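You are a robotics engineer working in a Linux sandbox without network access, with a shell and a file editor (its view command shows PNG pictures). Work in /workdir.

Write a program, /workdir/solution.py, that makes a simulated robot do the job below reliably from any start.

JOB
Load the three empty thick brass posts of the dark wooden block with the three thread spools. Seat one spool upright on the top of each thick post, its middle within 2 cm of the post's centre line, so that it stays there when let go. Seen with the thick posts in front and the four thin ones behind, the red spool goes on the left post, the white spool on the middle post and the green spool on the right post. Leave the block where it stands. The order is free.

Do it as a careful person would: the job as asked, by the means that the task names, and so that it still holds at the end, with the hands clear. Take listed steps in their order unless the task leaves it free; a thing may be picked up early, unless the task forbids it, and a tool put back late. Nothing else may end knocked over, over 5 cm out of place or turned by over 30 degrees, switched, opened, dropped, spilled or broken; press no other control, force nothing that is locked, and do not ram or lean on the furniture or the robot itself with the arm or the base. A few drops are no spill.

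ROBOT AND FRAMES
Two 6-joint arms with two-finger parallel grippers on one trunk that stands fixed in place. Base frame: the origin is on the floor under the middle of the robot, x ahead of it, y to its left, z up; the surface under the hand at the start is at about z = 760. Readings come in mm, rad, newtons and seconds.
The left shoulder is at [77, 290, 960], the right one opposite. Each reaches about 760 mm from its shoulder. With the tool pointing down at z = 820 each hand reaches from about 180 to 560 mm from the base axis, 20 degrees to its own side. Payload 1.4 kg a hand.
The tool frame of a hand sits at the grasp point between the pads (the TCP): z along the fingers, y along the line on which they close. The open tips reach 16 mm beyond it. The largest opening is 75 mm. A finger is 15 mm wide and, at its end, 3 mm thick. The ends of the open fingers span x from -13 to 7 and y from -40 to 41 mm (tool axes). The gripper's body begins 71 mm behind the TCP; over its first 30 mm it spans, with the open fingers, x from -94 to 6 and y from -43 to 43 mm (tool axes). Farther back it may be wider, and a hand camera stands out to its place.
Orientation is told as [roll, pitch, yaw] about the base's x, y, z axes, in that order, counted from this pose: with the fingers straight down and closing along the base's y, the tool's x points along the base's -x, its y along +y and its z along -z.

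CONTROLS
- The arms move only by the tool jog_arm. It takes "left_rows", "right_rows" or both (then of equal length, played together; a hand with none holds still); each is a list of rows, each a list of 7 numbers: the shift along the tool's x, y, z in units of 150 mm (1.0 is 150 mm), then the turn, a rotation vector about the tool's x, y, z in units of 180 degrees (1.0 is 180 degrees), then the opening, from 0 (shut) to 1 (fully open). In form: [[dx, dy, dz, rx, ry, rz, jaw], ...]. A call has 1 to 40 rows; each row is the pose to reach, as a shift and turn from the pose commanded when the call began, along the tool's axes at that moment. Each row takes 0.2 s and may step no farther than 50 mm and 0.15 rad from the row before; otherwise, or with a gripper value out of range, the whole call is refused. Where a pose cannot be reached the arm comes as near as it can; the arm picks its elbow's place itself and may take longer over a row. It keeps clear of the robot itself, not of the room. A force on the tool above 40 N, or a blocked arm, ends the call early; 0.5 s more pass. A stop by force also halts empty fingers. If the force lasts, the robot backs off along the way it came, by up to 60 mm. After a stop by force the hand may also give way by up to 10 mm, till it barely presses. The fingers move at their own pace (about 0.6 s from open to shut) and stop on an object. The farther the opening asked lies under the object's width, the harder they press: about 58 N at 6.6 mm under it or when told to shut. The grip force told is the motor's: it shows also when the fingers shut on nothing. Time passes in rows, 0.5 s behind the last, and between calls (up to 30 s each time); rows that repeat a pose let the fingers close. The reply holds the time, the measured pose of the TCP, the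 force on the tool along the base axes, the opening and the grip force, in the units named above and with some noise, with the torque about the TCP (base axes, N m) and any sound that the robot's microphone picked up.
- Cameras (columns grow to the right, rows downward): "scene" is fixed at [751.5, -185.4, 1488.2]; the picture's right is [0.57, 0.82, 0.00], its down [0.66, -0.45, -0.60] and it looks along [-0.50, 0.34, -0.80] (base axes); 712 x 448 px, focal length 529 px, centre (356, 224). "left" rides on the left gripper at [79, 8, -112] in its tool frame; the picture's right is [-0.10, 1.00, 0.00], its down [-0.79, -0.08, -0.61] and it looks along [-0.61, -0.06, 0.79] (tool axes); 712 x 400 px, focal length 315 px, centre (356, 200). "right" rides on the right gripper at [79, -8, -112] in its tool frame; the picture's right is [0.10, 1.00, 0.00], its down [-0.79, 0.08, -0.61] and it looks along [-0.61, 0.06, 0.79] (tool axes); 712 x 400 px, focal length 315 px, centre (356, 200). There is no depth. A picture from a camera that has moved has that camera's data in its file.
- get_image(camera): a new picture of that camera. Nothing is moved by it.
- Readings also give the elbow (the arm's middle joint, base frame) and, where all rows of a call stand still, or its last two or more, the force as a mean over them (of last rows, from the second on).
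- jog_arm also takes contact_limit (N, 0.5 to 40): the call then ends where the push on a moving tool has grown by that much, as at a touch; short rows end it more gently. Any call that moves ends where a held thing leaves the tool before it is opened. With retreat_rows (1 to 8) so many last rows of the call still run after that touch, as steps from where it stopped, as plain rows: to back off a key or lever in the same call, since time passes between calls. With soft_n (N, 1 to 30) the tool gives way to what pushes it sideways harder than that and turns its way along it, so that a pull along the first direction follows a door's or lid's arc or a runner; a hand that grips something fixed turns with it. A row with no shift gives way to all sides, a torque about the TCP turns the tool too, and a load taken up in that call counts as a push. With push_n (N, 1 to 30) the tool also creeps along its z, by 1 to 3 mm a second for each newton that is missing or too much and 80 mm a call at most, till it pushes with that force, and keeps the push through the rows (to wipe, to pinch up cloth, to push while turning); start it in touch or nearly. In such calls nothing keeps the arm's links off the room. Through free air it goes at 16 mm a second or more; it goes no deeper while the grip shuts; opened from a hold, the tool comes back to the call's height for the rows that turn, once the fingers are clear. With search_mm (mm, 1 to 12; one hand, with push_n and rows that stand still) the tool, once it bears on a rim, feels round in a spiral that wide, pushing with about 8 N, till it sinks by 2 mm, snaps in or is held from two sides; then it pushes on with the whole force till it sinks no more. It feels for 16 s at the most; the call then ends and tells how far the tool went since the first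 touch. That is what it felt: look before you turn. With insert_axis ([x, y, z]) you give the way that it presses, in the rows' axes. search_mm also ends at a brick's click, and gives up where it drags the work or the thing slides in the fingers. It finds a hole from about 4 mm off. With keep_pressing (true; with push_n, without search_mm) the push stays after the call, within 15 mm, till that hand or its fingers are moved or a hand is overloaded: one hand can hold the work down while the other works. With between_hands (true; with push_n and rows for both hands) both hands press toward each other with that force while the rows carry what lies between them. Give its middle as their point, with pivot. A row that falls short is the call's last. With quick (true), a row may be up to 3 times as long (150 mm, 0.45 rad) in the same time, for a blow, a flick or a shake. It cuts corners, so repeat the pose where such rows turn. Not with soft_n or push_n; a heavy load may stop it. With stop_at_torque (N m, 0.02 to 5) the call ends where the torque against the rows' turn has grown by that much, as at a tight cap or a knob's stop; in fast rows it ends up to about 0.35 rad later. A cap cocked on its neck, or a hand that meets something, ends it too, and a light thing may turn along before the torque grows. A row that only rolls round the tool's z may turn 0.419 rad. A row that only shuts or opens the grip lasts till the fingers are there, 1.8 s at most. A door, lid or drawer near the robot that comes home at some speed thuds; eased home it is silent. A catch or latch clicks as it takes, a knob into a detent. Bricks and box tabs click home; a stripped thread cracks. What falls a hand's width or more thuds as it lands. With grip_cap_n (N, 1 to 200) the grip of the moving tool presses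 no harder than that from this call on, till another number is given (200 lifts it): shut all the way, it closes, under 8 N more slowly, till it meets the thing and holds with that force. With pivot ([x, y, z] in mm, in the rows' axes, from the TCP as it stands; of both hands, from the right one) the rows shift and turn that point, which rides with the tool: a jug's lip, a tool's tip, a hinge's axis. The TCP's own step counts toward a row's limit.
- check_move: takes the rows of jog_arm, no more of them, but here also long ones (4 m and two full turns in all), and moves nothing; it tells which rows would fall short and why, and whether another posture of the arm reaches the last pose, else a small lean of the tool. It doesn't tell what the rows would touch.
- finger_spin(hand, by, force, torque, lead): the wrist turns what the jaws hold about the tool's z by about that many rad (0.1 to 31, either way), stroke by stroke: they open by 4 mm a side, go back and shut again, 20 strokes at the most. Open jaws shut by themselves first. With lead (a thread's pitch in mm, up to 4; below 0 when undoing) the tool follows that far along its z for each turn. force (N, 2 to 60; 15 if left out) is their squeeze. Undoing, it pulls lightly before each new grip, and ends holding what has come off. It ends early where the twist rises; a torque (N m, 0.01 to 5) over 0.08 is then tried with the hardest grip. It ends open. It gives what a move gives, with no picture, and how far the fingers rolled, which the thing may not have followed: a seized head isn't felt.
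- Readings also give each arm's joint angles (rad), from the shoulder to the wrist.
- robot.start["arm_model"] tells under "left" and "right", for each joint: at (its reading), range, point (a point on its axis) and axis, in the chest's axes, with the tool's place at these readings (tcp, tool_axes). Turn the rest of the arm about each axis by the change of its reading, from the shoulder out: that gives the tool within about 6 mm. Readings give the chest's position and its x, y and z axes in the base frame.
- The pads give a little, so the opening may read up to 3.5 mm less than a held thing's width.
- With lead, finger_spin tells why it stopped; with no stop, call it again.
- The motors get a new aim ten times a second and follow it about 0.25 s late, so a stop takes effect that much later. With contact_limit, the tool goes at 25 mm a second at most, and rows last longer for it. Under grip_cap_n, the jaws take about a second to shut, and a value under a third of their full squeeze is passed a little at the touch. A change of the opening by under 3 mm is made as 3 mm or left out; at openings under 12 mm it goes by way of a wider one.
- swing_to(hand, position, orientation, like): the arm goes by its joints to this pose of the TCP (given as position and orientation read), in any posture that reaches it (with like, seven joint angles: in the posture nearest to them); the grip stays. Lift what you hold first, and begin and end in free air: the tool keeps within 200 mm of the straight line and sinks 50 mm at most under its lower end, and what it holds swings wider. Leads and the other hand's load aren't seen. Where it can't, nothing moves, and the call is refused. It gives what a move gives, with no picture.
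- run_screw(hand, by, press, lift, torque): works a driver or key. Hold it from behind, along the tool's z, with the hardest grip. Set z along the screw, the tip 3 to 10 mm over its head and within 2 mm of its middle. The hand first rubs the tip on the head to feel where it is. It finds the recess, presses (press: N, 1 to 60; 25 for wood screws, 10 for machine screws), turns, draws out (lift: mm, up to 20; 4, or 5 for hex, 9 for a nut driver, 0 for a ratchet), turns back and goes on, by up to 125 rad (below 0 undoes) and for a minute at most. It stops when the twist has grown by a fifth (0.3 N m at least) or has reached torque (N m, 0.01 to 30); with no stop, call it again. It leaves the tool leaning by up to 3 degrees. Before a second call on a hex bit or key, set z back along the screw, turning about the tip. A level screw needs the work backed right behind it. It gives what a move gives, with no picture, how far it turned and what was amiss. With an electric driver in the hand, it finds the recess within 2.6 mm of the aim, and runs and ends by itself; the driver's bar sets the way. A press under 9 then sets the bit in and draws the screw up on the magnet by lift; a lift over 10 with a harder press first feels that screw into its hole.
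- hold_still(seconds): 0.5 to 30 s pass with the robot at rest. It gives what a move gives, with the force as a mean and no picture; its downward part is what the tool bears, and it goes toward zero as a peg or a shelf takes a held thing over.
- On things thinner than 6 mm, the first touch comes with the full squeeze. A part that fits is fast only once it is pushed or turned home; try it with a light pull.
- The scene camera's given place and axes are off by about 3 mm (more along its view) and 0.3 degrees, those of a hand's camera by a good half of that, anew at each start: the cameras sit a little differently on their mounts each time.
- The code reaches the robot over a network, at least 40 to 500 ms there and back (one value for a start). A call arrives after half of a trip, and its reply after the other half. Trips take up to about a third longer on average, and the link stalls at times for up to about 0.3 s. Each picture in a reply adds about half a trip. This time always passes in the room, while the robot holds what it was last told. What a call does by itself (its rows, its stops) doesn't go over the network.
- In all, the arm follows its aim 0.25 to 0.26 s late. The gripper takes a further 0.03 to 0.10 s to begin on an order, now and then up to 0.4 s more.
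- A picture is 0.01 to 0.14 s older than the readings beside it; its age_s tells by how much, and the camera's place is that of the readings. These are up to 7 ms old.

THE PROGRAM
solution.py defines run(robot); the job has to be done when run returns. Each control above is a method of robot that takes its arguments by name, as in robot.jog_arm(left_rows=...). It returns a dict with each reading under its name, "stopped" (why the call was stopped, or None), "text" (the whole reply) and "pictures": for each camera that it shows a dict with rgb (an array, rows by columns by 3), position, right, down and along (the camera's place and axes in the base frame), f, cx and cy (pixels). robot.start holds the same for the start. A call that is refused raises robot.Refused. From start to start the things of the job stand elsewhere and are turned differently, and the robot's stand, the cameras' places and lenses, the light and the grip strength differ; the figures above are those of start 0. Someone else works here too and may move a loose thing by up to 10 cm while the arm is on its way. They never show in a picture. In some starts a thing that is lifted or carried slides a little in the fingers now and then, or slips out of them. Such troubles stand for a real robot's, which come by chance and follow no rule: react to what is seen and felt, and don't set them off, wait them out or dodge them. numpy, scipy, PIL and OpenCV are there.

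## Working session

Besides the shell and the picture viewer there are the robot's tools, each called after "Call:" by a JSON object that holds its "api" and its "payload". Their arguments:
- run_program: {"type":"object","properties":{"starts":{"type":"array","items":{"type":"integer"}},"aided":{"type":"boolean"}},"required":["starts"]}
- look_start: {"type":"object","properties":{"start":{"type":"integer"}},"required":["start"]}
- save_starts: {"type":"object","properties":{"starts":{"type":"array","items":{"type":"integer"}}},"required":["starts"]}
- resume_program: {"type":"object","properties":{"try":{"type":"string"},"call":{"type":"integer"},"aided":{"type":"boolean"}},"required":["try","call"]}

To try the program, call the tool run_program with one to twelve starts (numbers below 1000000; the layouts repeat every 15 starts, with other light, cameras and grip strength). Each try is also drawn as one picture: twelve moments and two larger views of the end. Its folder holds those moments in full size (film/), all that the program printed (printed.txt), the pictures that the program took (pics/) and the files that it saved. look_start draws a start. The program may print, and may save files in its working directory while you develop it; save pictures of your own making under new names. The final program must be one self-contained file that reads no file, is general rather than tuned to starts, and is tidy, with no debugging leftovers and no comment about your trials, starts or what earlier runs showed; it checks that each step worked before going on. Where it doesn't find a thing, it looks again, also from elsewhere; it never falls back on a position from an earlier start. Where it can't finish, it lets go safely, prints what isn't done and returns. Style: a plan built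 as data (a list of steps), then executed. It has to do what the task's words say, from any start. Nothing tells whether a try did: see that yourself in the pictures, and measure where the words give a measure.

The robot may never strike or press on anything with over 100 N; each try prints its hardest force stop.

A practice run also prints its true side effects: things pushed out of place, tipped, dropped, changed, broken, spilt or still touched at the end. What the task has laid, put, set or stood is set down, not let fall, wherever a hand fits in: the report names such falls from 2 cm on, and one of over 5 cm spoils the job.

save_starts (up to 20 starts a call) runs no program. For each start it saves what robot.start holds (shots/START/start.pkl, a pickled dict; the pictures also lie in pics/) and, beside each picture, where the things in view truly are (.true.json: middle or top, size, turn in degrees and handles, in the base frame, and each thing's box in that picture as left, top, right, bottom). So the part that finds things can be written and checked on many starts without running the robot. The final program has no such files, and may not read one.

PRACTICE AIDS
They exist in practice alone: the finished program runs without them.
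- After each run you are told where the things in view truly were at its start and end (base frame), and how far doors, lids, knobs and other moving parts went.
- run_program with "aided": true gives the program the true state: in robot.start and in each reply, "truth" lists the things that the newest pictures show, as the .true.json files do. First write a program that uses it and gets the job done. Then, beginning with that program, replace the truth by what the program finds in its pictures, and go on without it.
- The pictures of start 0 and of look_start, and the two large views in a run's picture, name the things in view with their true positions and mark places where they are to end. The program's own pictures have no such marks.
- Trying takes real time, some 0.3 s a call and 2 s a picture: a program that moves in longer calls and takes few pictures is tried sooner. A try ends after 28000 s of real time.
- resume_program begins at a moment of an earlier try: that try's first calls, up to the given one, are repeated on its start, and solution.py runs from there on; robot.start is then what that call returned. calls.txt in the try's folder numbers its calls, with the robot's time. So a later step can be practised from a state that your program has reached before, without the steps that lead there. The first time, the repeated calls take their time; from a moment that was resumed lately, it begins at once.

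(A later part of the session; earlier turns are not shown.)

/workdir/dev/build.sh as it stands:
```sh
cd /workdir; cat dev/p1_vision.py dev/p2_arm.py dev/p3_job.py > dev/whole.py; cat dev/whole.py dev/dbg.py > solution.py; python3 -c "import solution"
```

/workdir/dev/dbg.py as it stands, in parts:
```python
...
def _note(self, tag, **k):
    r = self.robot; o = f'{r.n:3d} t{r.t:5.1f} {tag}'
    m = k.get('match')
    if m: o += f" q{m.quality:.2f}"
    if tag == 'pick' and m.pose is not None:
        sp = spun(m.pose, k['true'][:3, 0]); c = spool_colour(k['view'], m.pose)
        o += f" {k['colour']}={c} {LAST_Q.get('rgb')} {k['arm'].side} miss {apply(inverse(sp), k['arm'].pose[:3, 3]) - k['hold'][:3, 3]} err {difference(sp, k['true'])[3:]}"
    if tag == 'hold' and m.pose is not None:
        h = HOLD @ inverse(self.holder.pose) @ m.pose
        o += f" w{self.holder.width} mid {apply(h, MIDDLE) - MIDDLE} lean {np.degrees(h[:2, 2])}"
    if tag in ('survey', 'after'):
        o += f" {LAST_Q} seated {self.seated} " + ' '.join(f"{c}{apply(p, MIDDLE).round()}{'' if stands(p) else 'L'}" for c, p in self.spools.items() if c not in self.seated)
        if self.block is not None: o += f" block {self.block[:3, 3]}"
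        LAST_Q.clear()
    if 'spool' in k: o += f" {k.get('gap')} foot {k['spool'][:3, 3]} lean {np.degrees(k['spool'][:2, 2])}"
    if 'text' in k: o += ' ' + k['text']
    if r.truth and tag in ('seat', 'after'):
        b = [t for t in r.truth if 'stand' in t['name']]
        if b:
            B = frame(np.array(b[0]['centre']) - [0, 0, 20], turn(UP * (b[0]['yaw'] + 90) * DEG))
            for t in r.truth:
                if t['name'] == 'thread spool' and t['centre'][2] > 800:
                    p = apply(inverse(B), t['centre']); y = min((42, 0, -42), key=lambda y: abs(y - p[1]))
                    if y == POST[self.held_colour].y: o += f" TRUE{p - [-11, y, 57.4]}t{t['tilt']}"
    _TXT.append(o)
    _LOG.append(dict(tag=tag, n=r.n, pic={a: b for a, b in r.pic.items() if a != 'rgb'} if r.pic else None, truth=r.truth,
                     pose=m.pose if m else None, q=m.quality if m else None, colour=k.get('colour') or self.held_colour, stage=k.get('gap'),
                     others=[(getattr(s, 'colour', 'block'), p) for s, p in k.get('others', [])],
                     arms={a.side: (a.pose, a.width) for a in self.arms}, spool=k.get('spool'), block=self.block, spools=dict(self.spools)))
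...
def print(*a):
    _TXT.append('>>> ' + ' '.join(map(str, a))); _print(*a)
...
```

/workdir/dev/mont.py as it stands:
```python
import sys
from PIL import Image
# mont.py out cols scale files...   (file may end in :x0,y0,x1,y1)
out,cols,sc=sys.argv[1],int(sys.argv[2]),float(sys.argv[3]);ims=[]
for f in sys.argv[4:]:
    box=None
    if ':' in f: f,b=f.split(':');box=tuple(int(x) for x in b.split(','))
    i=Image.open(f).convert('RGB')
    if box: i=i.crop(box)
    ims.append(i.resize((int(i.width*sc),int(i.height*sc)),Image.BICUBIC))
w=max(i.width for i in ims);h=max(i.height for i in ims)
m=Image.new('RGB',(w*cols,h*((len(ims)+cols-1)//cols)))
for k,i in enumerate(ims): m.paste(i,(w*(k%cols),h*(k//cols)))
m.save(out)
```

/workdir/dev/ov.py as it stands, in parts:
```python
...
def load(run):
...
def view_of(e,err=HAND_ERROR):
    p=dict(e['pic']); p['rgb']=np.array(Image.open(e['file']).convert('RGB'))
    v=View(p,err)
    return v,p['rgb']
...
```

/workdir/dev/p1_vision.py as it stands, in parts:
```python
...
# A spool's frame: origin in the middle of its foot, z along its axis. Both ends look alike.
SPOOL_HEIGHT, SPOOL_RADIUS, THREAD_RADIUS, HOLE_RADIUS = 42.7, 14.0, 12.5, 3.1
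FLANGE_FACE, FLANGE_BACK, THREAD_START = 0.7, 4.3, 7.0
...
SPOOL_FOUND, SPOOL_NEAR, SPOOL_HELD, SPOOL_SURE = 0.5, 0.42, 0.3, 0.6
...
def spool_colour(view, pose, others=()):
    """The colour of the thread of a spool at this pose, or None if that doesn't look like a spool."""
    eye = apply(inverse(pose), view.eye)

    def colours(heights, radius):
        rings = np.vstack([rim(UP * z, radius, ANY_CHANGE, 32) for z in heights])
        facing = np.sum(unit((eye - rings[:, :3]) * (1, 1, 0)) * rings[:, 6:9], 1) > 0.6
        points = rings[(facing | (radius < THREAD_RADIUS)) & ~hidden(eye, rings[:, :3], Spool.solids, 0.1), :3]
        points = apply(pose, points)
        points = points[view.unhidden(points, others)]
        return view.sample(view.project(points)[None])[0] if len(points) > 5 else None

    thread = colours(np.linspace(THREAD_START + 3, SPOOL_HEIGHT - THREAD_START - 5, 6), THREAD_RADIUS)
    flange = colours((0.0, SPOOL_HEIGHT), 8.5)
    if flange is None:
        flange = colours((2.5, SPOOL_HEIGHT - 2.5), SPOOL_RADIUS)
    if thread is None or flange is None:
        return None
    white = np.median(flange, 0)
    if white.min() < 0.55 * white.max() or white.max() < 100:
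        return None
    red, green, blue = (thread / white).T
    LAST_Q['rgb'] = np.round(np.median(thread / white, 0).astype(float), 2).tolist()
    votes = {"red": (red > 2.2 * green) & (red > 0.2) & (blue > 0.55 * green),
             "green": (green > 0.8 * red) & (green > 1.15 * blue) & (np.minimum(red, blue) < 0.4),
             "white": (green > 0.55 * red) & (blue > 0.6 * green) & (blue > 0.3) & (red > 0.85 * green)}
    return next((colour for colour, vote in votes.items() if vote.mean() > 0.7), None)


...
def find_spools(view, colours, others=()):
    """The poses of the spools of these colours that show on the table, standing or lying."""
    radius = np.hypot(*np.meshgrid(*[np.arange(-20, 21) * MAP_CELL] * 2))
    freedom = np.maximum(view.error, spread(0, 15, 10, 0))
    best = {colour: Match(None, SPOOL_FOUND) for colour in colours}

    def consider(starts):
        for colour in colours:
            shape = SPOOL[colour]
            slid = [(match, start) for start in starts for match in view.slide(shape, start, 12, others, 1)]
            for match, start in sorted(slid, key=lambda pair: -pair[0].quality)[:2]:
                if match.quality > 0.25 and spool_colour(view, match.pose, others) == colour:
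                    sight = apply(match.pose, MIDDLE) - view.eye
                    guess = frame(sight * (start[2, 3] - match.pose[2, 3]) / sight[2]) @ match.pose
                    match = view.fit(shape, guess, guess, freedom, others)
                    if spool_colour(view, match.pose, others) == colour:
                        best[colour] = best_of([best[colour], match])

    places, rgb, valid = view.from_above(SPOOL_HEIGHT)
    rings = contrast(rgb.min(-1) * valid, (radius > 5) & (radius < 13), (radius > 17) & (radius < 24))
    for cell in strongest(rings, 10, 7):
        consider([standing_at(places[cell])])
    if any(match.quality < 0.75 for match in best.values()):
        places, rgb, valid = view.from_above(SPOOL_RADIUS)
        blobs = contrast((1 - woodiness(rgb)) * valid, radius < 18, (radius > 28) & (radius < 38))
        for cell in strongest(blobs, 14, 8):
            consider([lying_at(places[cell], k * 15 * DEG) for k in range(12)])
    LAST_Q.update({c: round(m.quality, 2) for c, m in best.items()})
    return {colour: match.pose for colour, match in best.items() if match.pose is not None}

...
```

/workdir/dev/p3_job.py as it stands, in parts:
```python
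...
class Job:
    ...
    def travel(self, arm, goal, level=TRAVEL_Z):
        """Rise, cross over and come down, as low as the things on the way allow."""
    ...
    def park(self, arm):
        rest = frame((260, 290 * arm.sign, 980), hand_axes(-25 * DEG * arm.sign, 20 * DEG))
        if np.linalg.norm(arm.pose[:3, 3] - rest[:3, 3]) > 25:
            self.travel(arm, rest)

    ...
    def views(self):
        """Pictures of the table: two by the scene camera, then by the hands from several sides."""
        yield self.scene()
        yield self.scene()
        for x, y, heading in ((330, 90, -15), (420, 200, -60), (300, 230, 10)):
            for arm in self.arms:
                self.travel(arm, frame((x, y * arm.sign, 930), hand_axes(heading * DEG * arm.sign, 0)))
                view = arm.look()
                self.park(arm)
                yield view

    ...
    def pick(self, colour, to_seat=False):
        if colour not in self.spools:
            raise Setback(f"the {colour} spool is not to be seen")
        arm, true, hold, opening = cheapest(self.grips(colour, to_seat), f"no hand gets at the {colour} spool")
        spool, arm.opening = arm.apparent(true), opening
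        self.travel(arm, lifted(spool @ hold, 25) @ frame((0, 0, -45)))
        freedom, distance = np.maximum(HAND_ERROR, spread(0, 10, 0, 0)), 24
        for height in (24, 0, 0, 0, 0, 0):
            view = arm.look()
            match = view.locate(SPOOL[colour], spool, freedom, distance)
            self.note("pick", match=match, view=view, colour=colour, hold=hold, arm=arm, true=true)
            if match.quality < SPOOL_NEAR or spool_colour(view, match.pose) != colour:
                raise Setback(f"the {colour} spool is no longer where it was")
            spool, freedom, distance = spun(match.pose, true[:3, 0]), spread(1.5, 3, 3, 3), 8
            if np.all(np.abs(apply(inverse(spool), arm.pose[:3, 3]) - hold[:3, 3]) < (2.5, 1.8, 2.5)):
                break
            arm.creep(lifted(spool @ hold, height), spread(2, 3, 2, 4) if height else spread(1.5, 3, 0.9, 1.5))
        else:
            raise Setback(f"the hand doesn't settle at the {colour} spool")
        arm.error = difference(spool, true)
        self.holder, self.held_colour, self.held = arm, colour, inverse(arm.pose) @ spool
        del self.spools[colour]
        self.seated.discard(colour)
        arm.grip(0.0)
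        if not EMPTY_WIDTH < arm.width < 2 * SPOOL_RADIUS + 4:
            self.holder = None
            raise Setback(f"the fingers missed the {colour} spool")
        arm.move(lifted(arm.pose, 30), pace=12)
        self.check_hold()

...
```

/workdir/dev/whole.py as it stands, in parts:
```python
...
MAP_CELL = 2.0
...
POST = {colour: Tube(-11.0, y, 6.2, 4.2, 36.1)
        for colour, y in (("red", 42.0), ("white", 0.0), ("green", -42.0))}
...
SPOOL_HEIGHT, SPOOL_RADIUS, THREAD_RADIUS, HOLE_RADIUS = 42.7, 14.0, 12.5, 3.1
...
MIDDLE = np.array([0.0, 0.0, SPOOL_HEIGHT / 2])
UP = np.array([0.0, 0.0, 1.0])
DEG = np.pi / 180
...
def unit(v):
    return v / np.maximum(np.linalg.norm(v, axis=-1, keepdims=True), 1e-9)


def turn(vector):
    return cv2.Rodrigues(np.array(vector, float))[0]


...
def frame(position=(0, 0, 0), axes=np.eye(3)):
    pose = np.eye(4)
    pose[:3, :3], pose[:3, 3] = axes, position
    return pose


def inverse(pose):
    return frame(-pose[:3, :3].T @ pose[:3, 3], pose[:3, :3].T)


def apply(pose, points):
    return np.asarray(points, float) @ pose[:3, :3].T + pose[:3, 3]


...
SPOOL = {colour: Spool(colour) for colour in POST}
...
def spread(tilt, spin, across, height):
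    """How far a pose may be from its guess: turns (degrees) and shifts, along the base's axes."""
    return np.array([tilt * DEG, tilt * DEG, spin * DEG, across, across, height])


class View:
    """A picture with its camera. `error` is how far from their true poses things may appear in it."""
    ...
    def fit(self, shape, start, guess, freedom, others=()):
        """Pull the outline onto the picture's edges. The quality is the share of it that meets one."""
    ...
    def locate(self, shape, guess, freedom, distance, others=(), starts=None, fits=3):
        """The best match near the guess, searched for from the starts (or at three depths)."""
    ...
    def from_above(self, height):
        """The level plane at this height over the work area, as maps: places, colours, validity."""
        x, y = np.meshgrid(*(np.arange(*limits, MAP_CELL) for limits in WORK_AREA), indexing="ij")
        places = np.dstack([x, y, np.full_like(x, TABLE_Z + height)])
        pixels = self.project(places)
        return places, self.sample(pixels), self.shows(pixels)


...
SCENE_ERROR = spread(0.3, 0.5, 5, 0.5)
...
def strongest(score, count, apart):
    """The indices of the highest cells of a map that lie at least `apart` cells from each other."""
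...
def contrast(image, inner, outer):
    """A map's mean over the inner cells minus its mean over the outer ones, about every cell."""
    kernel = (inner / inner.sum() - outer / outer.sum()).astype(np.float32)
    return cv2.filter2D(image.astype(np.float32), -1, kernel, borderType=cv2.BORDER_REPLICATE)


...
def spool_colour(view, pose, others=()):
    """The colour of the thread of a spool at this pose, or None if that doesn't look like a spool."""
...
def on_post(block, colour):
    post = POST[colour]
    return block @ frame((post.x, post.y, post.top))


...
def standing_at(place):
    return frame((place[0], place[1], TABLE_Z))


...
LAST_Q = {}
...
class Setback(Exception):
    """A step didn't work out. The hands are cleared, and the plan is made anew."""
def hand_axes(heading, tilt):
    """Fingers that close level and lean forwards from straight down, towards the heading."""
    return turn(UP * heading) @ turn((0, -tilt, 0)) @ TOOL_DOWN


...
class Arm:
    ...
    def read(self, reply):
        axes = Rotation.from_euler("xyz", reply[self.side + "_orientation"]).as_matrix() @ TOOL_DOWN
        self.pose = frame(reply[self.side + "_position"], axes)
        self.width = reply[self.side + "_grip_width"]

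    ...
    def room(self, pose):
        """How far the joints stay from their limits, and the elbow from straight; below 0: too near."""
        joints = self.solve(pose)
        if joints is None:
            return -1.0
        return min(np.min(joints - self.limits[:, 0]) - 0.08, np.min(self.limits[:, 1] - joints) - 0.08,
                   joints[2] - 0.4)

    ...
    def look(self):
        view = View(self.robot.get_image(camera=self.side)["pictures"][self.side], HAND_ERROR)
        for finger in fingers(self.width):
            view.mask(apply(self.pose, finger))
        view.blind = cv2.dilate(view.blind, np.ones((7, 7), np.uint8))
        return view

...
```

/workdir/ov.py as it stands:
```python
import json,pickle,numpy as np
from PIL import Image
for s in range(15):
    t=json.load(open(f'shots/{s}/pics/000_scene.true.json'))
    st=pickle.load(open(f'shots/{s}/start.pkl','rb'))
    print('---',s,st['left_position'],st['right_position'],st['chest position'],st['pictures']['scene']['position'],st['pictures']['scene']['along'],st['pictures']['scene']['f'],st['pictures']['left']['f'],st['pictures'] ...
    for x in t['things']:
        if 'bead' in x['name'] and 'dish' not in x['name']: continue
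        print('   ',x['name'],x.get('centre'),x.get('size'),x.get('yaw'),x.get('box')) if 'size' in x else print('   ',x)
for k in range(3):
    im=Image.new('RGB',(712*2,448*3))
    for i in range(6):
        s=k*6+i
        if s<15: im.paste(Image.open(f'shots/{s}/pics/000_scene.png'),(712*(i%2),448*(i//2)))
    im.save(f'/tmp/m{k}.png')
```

```bash
cd /workdir && head -12 runs/009_start3/notes.txt | cut -c1-230; echo; head -12 runs/009_start5/notes.txt | cut -c1-230; echo; for s in 0 11 5; do grep -B2 -A1 released runs/009_start$s/notes.txt | grep -v -e hold -e released | cut -c1-130 | sed 's/seated {.*block \[[^]]*\]//'; done
```

```text
  3 t  3.8 survey {'block': [0.74, 0.38, 0.37, 0.37], 'seated white': 0.1, 'seated red': 0.11, 'seated green': 0.15, 'rgb': [0.96, 0.49, 0.21], 'white': 0.88, 'red': 0.85, 'green': 0.85} seated set() white[364.  60. 781.] red[360.
  5 t 13.1 pick q0.23 white=None [0.55, 0.14, 0.11] right miss [-37.8 -28.1  35.9] err [-19.   20.   23.6]
>>> Setback: the white spool is no longer where it was.
  9 t 19.9 survey {'rgb': [1.0, 1.0, 1.0], 'block': [0.82, 0.74, 0.38, 0.38], 'seated white': 0.1, 'seated red': 0.19, 'seated green': 0.15, 'white': 0.86, 'red': 0.85, 'green': 0.85} seated set() white[302. 104. 781.] red[360. 11
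 11 t 29.0 pick q0.77 white=white [0.64, 0.46, 0.4] right miss [-29.5  -6.2  58. ] err [-3.4  7.1  6.2]
 14 t 32.5 pick q0.73 white=white [0.7, 0.51, 0.43] right miss [ 0.5 -0.9 23.5] err [-4.6  7.7  6.2]
 19 t 36.9 pick q0.53 white=None [0.56, 0.39, 0.33] right miss [ 0.5 -0.1  0.2] err [-5.   7.8  6.1]
>>> Setback: the white spool is no longer where it was.
 23 t 44.3 survey {'rgb': [1.0, 1.0, 1.0], 'block': [0.82, 0.74, 0.4, 0.37], 'seated white': 0.1, 'seated red': 0.19, 'seated green': 0.16, 'white': 0.85, 'red': 0.85, 'green': 0.85} seated set() white[302. 104. 781.] red[360. 118
 25 t 53.8 pick q0.79 white=white [0.63, 0.46, 0.41] right miss [-29.7  -6.4  57.8] err [-3.6  7.   6. ]
 28 t 57.4 pick q0.73 white=white [0.7, 0.51, 0.43] right miss [ 1.4  1.3 23. ] err [-2.5  6.5  6. ]
 33 t 61.9 pick q0.50 white=None [0.56, 0.39, 0.32] right miss [ 0.9 -1.1  0.5] err [-2.9  6.7  5.7]

  3 t  4.1 survey {'block': [0.81, 0.29, 0.29, 0.29], 'seated red': 0.1, 'seated green': 0.12, 'seated white': 0.13, 'rgb': [1.0, 1.0, 1.0], 'red': 0.91, 'green': 0.5, 'white': 0.83} seated set() red[403.  67. 781.] white[381. -63
  4 t  4.1 survey {'seated green': 0.13, 'rgb': [0.99, 1.02, 1.06], 'green': 0.5} seated set() red[403.  67. 781.] white[381. -63. 781.] block [498.5 -83.7 760. ]
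  7 t 16.0 survey {'seated green': 0.0, 'rgb': [0.72, 0.43, 0.37], 'green': 0.94} seated set() red[403.  67. 781.] white[381. -63. 781.] green[ 396. -183.  785.] block [498.5 -83.7 760. ]
  9 t 23.9 pick q0.07 white=None None right miss [-36.    9.   44.4] err [12.9 -3.5 16.5]
>>> Setback: the white spool is no longer where it was.
 13 t 31.2 survey {'block': [0.89, 0.81, 0.29, 0.29], 'seated red': 0.11, 'seated green': 0.14, 'seated white': 0.11, 'rgb': [1.0, 1.0, 1.0], 'red': 0.91, 'green': 0.5, 'white': 0.91} seated set() red[403.  67. 781.] white[310. -6
 14 t 31.2 survey {'seated green': 0.14, 'rgb': [1.0, 1.02, 1.06], 'green': 0.5} seated set() red[403.  67. 781.] white[310. -64. 781.] block [498.5 -83.7 760. ]
 17 t 42.5 survey {'seated green': 0.0, 'rgb': [0.71, 0.42, 0.37], 'green': 0.92} seated set() red[403.  67. 781.] white[310. -64. 781.] green[ 396. -183.  784.] block [498.5 -83.7 760. ]
 19 t 51.1 pick q0.91 white=white [0.9, 0.85, 0.85] left miss [-35.5   6.3  59.4] err [  1.2 -13.    6.6]
 21 t 54.4 pick q0.87 white=white [0.92, 0.87, 0.91] left miss [ 1.6 -0.5 24.7] err [  0.3 -13.4   6.6]
 24 t 57.9 pick q0.84 white=white [0.89, 0.85, 0.87] left miss [ 0.4 -1.4 -0.9] err [  1.3 -12.9   6.4]
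 27 t 62.2 hold q0.82 w25.2 mid [-2.3 -1.   0.6] lean [-0.5  0.6]

 28 t 46.5 seat q0.64 down foot [ 0.8 -0.1  1.1] lean [-0.2 -0.1] TRUE[ 0.9 -1.1  0.6]t1
 31 t 51.7 after {'rgb': [1.02, 1.01, 1.0]} seated set() green[430.  -5. 781.] red[438. 169. 781.] block [535.2  18.  760.1] TRUE[
--
 75 t114.9 seat q0.57 down foot [ 0.7 -1.1  2.2] lean [-0.2 -0.6] TRUE[ 0.3 -3.9  0.6]t1
 78 t120.8 after {'rgb': [0.89, 0.22, 0.19]}  TRUE[ 1.4 -3.  -0.4]
--
102 t161.5 seat q0.51 down foot [1.7 0.5 1.4] lean [ 0.1 -0.5] TRUE[2.4 0.6 1.6]t1
105 t166.8 after {'rgb': [0.15, 0.13, 0.05]}  TRUE[ 2.4  0.6 -0.4]t0
 36 t 48.6 seat q0.62 down foot [-0.3 -0.4  2.5] lean [-0.  -0.1] TRUE[ 0.  -1.   1.6]t1
 39 t 52.9 after {'rgb': [0.96, 0.9, 0.9]} seated set() red[478.  24. 781.] green[ 464. -124.  781.] block [550.3   9.2 759.9] TRU
--
 73 t 95.2 seat q0.54 down foot [ 1.7 -0.4  2.2] lean [-0.  -0.8] TRUE[ 2.  -2.   0.6]t1
 76 t 99.5 after {'rgb': [0.84, 0.17, 0.14]}  TRUE[ 2.  -2.  -0
--
102 t133.3 seat q0.43 down foot [ 0.2 -0.4  1.9] lean [-0.6  0.1] TRUE[0.  1.  1.6]t2
105 t137.6 after {'rgb': [0.19, 0.22, 0.08]}  TRUE[ 0.   0.  -0.4]t0
 37 t 75.6 seat q0.68 down foot [-0.2 -0.4  0.7] lean [-0.9  0.3] TRUE[ 0.  -1.   0.6]t1
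 40 t 80.8 after {'rgb': [0.89, 0.85, 0.87]} seated set() red[403.  67. 781.] green[ 396. -183.  784.] block [498.5 -83.7 760. ] T
--
 69 t126.9 seat q0.49 down foot [ 0.3 -0.9  1. ] lean [-0.7 -0.1] TRUE[ 0.  -2.   0.6]t1
 72 t132.0 after {'rgb': [0.71, 0.17, 0.16]}  TRUE[ 1.  -2.  -0
--
100 t176.7 seat q0.52 down foot [0.6 0.2 0.7] lean [0.4 0.5] TRUE[1.  1.  0.6]t1
103 t181.8 after {'rgb': [0.23, 0.25, 0.1]}  TRUE[ 1.   0.  -0.4]t0
```

```bash
cd /workdir && ls runs/009_start11/film | tail -5; ls start0/pics; python3 - <<'EOF'
import json
T=json.load(open('/workdir/shots/11/pics/000_scene.true.json'))
print([k for k in T]); 
for t in T['things']:
    if 'stand' in t['name'] or 'spool' in t['name']: print(t)
from PIL import Image
ims=[]
for s in (11,5,0):
    im=Image.open(f'/workdir/runs/009_start{s}/film.png'); ims.append(im.crop((200,800,640,1000)).resize((1100,500),Image.LANCZOS))
o=Image.new('RGB',(1100,1500))
for i,im in enumerate(ims): o.paste(im,(0,500*i))
o.save('/tmp/a.png')
EOF
```

```text
07_98s.png
08_104s.png
09_116s.png
10_142s.png
11_142s.png
000_left.json
000_left.png
000_right.json
000_right.png
000_scene.json
000_scene.png
['time_s', 'things']
{'name': 'thread spool', 'centre': [480.0, 26.0, 781.0], 'size': [28.0, 28.0, 43.0], 'yaw': -89.0, 'tilt': 0, 'foot_top_z': [760.0, 803.0], 'box': [397, 324, 422, 365]}
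{'name': 'stick pin stand', 'centre': [552.0, 12.0, 780.0], 'size': [130.0, 52.0, 40.0], 'yaw': -90.0, 'tilt': 0, 'foot_top_z': [760.0, 800.0], 'box': [339, 372, 457, 427]}
{'name': 'thread spool', 'centre': [459.0, -50.0, 781.0], 'size': [28.0, 28.0, 43.0], 'yaw': -147.0, 'tilt': 0, 'foot_top_z': [760.0, 803.0], 'box': [336, 309, 359, 349]}
{'name': 'thread spool', 'centre': [467.0, -122.0, 781.0], 'size': [28.0, 28.0, 43.0], 'yaw': -108.0, 'tilt': 0, 'foot_top_z': [760.0, 803.0], 'box': [277, 312, 301, 352]}
```

View /tmp/a.png

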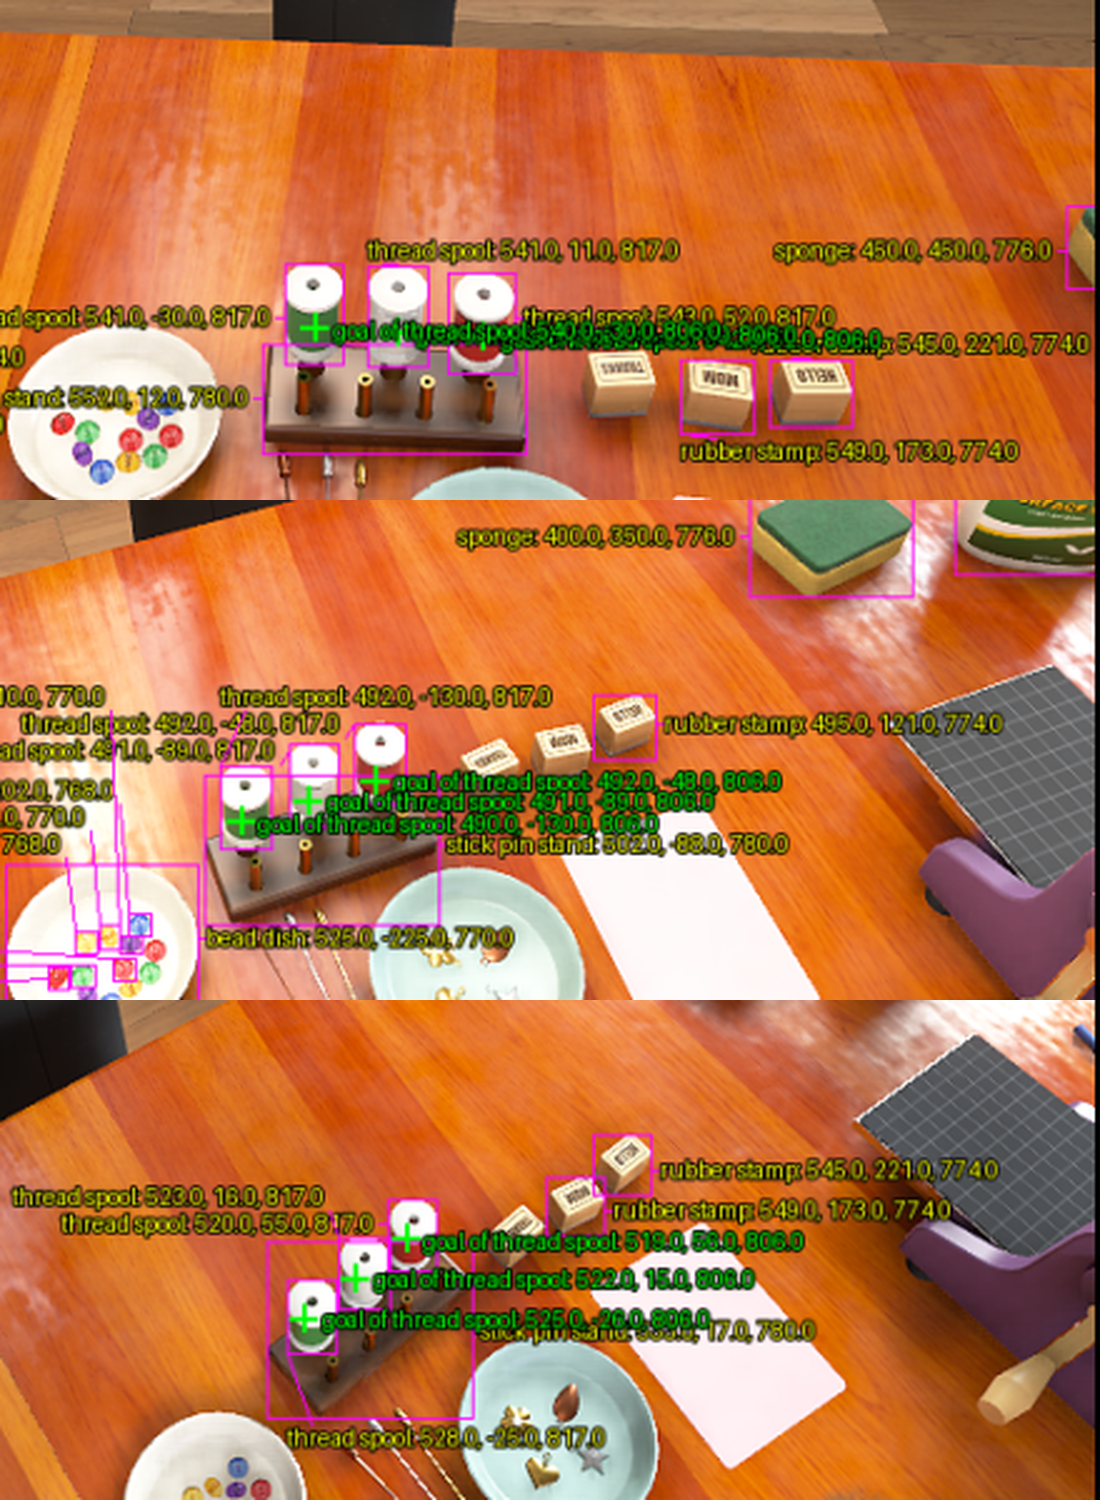

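```bash
cd /workdir && cat > dev/an3.py <<'EOF'
import sys,pickle,numpy as np
sys.path.insert(0,'dev')
from whole import *
np.set_printoptions(precision=1,suppress=True,linewidth=200)
rows=[]
for run in sys.argv[1:]:
    L=[e for e in pickle.load(open(run+'/log.pkl','rb')) if e['tag']=='seat' and e['truth']]
    G={}
    for e in L:
        b=[t for t in e['truth'] if 'stand' in t['name']]
        if not b: continue
        B=frame(np.array(b[0]['centre'])-[0,0,20],turn(UP*(b[0]['yaw']+90)*DEG))
        col=e['others'][0][0]
        mid=apply(e['spool'],MIDDLE)
        c=[apply(inverse(on_post(B,col)),t['centre']) for t in e['truth'] if t['name']=='thread spool']
        if not c: continue
        tr=min(c,key=lambda p:np.linalg.norm(p-mid))
        if np.linalg.norm(tr-mid)>8: continue
        eye=apply(inverse(on_post(e['pose'],col)),e['pic']['position']); d=unit((e['spool'][:3,3]-eye)*(1,1,0))
        G.setdefault(col,[]).append(np.r_[mid-tr,d[:2]])
    for col,v in G.items():
        v=np.array(v); m=v.mean(0); rows.append(m)
        print(run[5:],col,len(v),'err',m[:3],'sd',v[:,:3].std(0),'dir',m[3:])
R=np.array(rows)
A=np.vstack([np.column_stack([np.ones(len(R)),np.zeros(len(R)),R[:,3]]),np.column_stack([np.zeros(len(R)),np.ones(len(R)),R[:,4]])]); y=np.r_[R[:,0],R[:,1]]
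x=np.linalg.lstsq(A,y,rcond=None)[0]; print('offset x,y, along',np.round(x,2).tolist(),'resid',(A@x-y).std().round(2),'z',R[:,2].mean().round(2),R[:,2].std().round(2))
EOF
python3 dev/an3.py runs/007_start0 runs/008_start0 runs/009_start{0,11,5}
```

```text
007_start0 white 7 err [-0.3  0.9  0.4] sd [0.2 0.1 0.3] dir [ 0.8 -0.6]
007_start0 red 14 err [0.5 1.3 1.3] sd [0.4 0.4 0.5] dir [ 0.3 -1. ]
008_start0 white 4 err [-0.1  0.9  0.3] sd [0.2 0.2 0.2] dir [ 0.8 -0.6]
008_start0 red 6 err [0.6 2.2 1.9] sd [0.4 0.3 0.4] dir [ 0.2 -1. ]
009_start0 white 5 err [-0.1  0.5  0.4] sd [0.3 0.3 0.3] dir [ 0.8 -0.6]
009_start0 red 8 err [0.4 1.8 1.7] sd [0.4 0.5 0.2] dir [ 0.2 -1. ]
009_start0 green 4 err [-0.4  0.1  0.3] sd [0.2 0.4 0.4] dir [0.4 0.9]
009_start11 white 7 err [-0.6  0.6  0.7] sd [0.3 0.4 0.2] dir [ 0.8 -0.5]
009_start11 red 4 err [-0.4  2.   1.7] sd [0.2 0.6 0.7] dir [ 0.2 -1. ]
009_start11 green 4 err [-0.  -1.2  0.8] sd [0.3 0.2 0.5] dir [0.4 0.9]
009_start5 white 4 err [-0.7  1.   0.5] sd [0.2 0.2 0.5] dir [ 0.7 -0.7]
009_start5 red 4 err [0.3 1.2 0.9] sd [0.5 0.3 0.4] dir [ 0.3 -1. ]
009_start5 green 4 err [-0.2 -0.9  0.9] sd [0.1 0.4 0.5] dir [0. 1.]
offset x,y, along [0.43, 0.36, -1.12] resid 0.4 z 0.9 0.54
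```

```bash
cd /workdir && cat > dev/an4.py <<'EOF'
import sys,pickle,numpy as np
sys.path.insert(0,'dev')
import whole
from whole import *
from ov import load,view_of
np.set_printoptions(precision=1,suppress=True,linewidth=200)
F=[]
for run in sys.argv[1:]:
    for e in load(run):
        if e['tag']=='seat' and e['truth']:
            b=[t for t in e['truth'] if 'stand' in t['name']]
            if not b: continue
            B=frame(np.array(b[0]['centre'])-[0,0,20],turn(UP*(b[0]['yaw']+90)*DEG))
            col=e['others'][0][0]; mid=apply(e['spool'],MIDDLE)
            c=[apply(inverse(on_post(B,col)),t['centre']) for t in e['truth'] if t['name']=='thread spool']
            if not c: continue
            tr=min(c,key=lambda p:np.linalg.norm(p-mid))
            if np.linalg.norm(tr-mid)>8: continue
            F.append((run,col,e,view_of(e)[0],tr))
def ev(label,verbose=False):
    G={}
    for run,col,e,v,tr in F:
        g=e['others'][0][1]; m=v.fit(SPOOL[col],g,g,spread(4,4,3,4)); P=inverse(on_post(e['pose'],col))
        s=P@m.pose; eye=apply(P,v.eye); d=unit((s[:3,3]-eye)*(1,1,0))
        G.setdefault((run,col),[]).append(np.r_[apply(s,MIDDLE)-tr,d[:2],m.quality,np.degrees(s[:2,2])@d[:2]])
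    R=np.array([np.mean(v,0) for v in G.values()]); sd=np.mean([np.std(v,0)[:3] for v in G.values()])
    A=np.vstack([np.column_stack([np.ones(len(R)),np.zeros(len(R)),R[:,3]]),np.column_stack([np.zeros(len(R)),np.ones(len(R)),R[:,4]])]); y=np.r_[R[:,0],R[:,1]]
    x=np.linalg.lstsq(A,y,rcond=None)[0]
    al=np.sum((R[:,:2]-x[:2])*R[:,3:5],1); cols=np.array([k[1] for k in G])
    print(label,'off/along',np.round(x,2).tolist(),'resid',(A@x-y).std().round(2),'z',R[:,2].mean().round(2),R[:,2].std().round(2),'sd',sd.round(2),'q',R[:,5].mean().round(3),{c:(al[cols==c].mean().round(1).item(),R[cols==c,2].mean().round(1).item()) for c in POST})
ev('base')
for R,T,H in ((14.15,12.5,42.7),(14.0,12.65,42.7),(14.15,12.65,42.7),(14.1,12.6,43.0),(14.0,12.5,43.1),(14.15,12.65,43.1)):
    whole.SPOOL_RADIUS,whole.THREAD_RADIUS,whole.SPOOL_HEIGHT=R,T,H; ev(str((R,T,H)))
EOF
python3 dev/an4.py runs/007_start0 runs/008_start0 runs/009_start{0,11,5}
```

```text
base off/along [0.48, 0.29, -1.18] resid 0.34 z 0.9 0.52 sd 0.32 q 0.656 {'red': (-1.4, 1.5), 'white': (-0.9, 0.5), 'green': (-1.3, 0.7)}
(14.15, 12.5, 42.7) off/along [0.5, 0.27, -0.9] resid 0.35 z 0.82 0.54 sd 0.32 q 0.655 {'red': (-1.1, 1.4), 'white': (-0.6, 0.4), 'green': (-1.0, 0.6)}
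(14.0, 12.65, 42.7) off/along [0.46, 0.33, -1.03] resid 0.31 z 0.85 0.49 sd 0.32 q 0.649 {'red': (-1.2, 1.4), 'white': (-0.9, 0.5), 'green': (-1.1, 0.6)}
(14.15, 12.65, 42.7) off/along [0.48, 0.28, -0.76] resid 0.32 z 0.77 0.5 sd 0.32 q 0.653 {'red': (-0.9, 1.3), 'white': (-0.6, 0.4), 'green': (-0.8, 0.5)}
(14.1, 12.6, 43.0) off/along [0.47, 0.3, -0.25] resid 0.33 z 0.37 0.51 sd 0.32 q 0.652 {'red': (-0.4, 0.9), 'white': (-0.0, -0.0), 'green': (-0.3, 0.1)}
(14.0, 12.5, 43.1) off/along [0.48, 0.31, -0.31] resid 0.35 z 0.3 0.52 sd 0.32 q 0.644 {'red': (-0.5, 0.9), 'white': (-0.0, -0.1), 'green': (-0.4, 0.1)}
(14.15, 12.65, 43.1) off/along [0.47, 0.31, 0.1] resid 0.33 z 0.18 0.5 sd 0.32 q 0.65 {'red': (-0.1, 0.8), 'white': (0.3, -0.2), 'green': (0.0, -0.1)}
```

```bash
cd /workdir && python3 - <<'EOF'
p=open('/workdir/dev/p1_vision.py').read()
p=p.replace("42.7, 14.0, 12.5, 3.1","43.0, 14.1, 12.6, 3.1")
a=p.index('    votes = {"red"'); b=p.index('    return next((colour for colour, vote')
p=p[:a]+'''    votes = {"red": (red > 2.4 * green) & (red > 0.15) & (blue > 0.5 * green),
             "green": (green > 0.7 * red) & (green > 1.45 * blue) & (red < 0.6),
             "white": (green > 0.55 * red) & (green < 1.45 * blue) & (blue > 0.2) & (red > 0.85 * green)}
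'''+p[b:]
p=p.replace("vote.mean() > 0.7","vote.mean() > 0.65")
open('/workdir/dev/p1_vision.py','w').write(p)
EOF
ls runs/009_start5/pics | head -20 | tr '\n' ' '; python3 dev/mont.py /tmp/a.png 2 1 runs/009_start5/pics/000_scene.png runs/009_start5/pics/003_scene.png runs/009_start5/pics/00[5-9]_left.png runs/009_start3/pics/006_right.png
```

```text
000_left.json 000_left.png 000_right.json 000_right.png 000_scene.json 000_scene.png 003_scene.json 003_scene.png 004_scene.json 004_scene.png 006_left.json 006_left.png 011_right.json 011_right.png 016_scene.json 016_scene.png 017_scene.json 017_scene.png 019_left.json 019_left.png 
```

View /tmp/a.png

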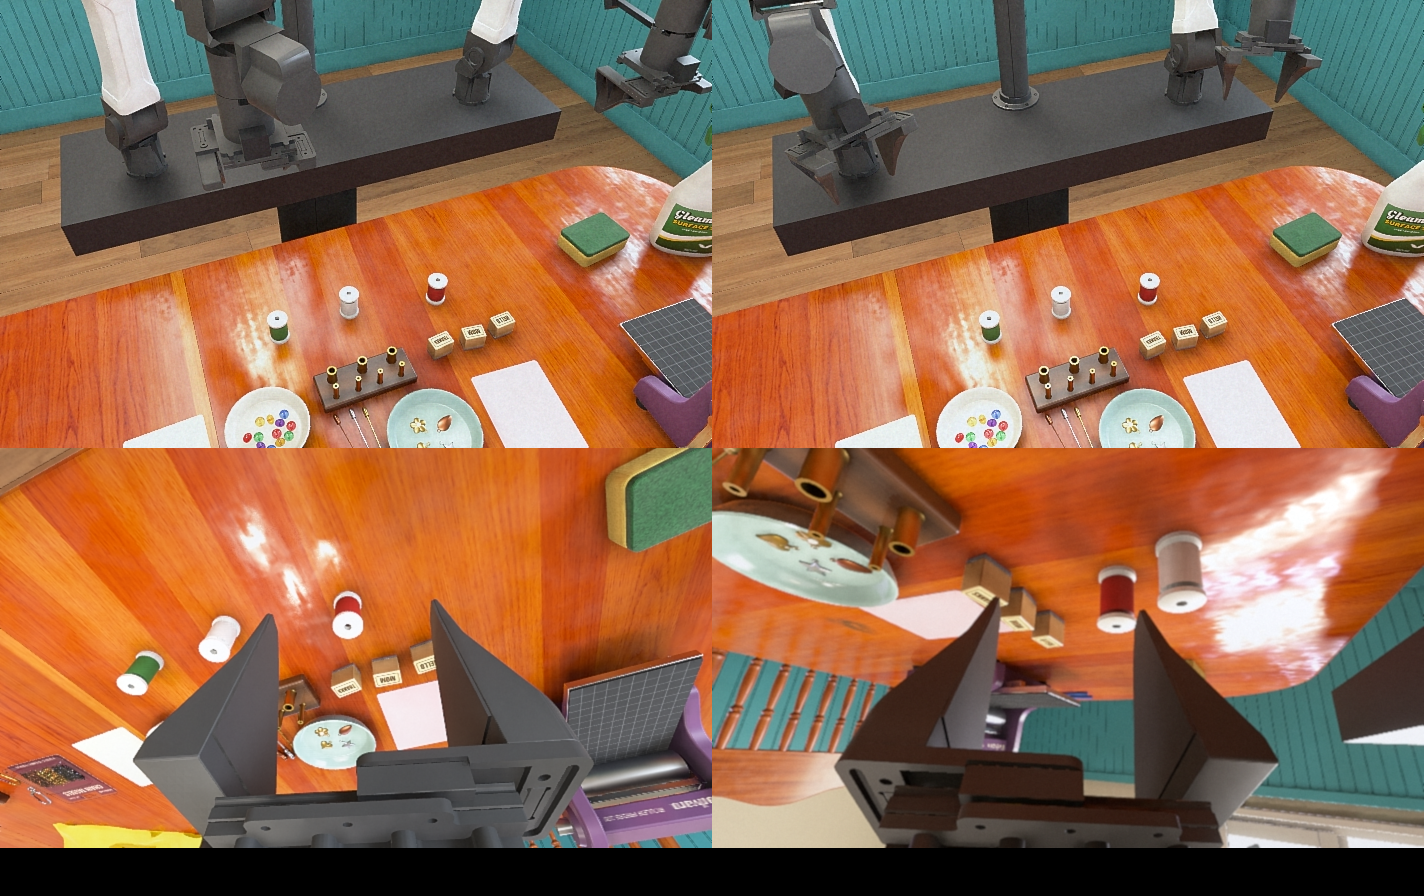

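```bash
cd /workdir && sh dev/build.sh; cat > /tmp/t.py <<'EOF'
import sys; sys.path.insert(0,'dev')
from whole import *
import json
from PIL import Image
np.set_printoptions(precision=2,suppress=True,linewidth=200)
f='runs/009_start5/pics/003_scene'
p=json.load(open(f+'.json')); p['rgb']=np.array(Image.open(f+'.png').convert('RGB'))
view=v=View(p,SCENE_ERROR)
radius = np.hypot(*np.meshgrid(*[np.arange(-20, 21) * MAP_CELL] * 2))
places, rgb, valid = view.from_above(SPOOL_HEIGHT)
rings = contrast(rgb.min(-1) * valid, (radius > 5) & (radius < 13), (radius > 17) & (radius < 24))
print([(places[c][:2].tolist(),int(rings[c])) for c in strongest(rings,16,7)])
m=v.locate(SPOOL['green'],standing_at((388,-171)),v.error,8); print(m.quality,m.pose[:3,3],spool_colour(v,m.pose),LAST_Q)
EOF
python3 /tmp/t.py
```

```text
[([406.0, 66.0], 187), ([500.0, 118.0], 124), ([382.0, -64.0], 122), ([668.0, 104.0], 120), ([504.0, 70.0], 118), ([516.0, -300.0], 114), ([500.0, 24.0], 114), ([530.0, -260.0], 112), ([562.0, 400.0], 105), ([550.0, 418.0], 105), ([644.0, 40.0], 102), ([390.0, -170.0], 100), ([624.0, -14.0], 97), ([576.0, 44.0], 95), ([450.0, 384.0], 95), ([506.0, -326.0], 94)]
0.8142873730469119 [ 387.42 -170.63  759.96] green {'rgb': [0.33, 0.4, 0.2]}
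```

```bash
cd /workdir && python3 - <<'EOF'
p=open('/workdir/dev/p1_vision.py').read()
p=p.replace("strongest(rings, 10, 7)","strongest(rings, 30, 9)").replace("strongest(blobs, 14, 8)","strongest(blobs, 24, 12)")
open('/workdir/dev/p1_vision.py','w').write(p)
p=open('/workdir/dev/p3_job.py').read()
a=p.index("        for x, y, heading in ((330, 90"); b=p.index("                view = arm.look()\n                self.park(arm)")
p=p[:a]+'''        for x, y, heading, tilt in ((310, 70, -10, 0), (420, 60, -10, 25), (470, 190, -75, 15), (330, 260, 0, 10)):
            for arm in self.arms:
                self.travel(arm, frame((x, y * arm.sign, 930), hand_axes(heading * DEG * arm.sign, tilt * DEG)))
'''+p[b:]
p=p.replace('''            if match.quality < SPOOL_NEAR or spool_colour(view, match.pose) != colour:
                raise Setback(f"the {colour} spool is no longer''','''            if match.quality < SPOOL_NEAR or (height and spool_colour(view, match.pose) != colour):
                raise Setback(f"the {colour} spool is no longer''')
open('/workdir/dev/p3_job.py','w').write(p)
d=open('/workdir/dev/dbg.py').read()
d=d.replace('''        o += f" {LAST_Q} seated {self.seated} "''','''        o += " " + ' '.join(f"{a.replace('seated ', 's')[:2]}{b[:2] if a == 'block' else b}" for a, b in LAST_Q.items() if a != 'rgb') + f" {[c[0] for c in self.seated]} "''')
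d=d.replace("p - [-11, y, 57.4]","p - [-11.45, y - 0.3, 57.6]")
open('/workdir/dev/dbg.py','w').write(d)
EOF
sh dev/build.sh; python3 - <<'EOF'
import sys,pickle; sys.path.insert(0,'/workdir/dev')
from whole import *
class R: start=pickle.load(open('/workdir/shots/0/start.pkl','rb'))
for s in ('left','right'):
    arm=Arm(R,s)
    print([round(arm.room(frame((x, y * arm.sign, 930), hand_axes(heading * DEG * arm.sign, tilt * DEG))),2) for x, y, heading, tilt in ((310, 70, -10, 0), (420, 60, -10, 25), (470, 190, -75, 15), (330, 260, 0, 10))], arm.limits.T.round(2).tolist())
EOF
```

```text
[np.float64(0.25), np.float64(0.66), np.float64(0.29), np.float64(0.5)] [[-2.58, -1.54, 0.03, -1.54, 0.03, -2.06], [3.02, 2.06, 3.05, 1.54, 3.11, 2.06]]
[np.float64(0.25), np.float64(0.66), np.float64(0.29), np.float64(0.5)] [[-2.58, -1.54, 0.03, -1.54, 0.03, -2.06], [3.02, 2.06, 3.05, 1.54, 3.11, 2.06]]
```

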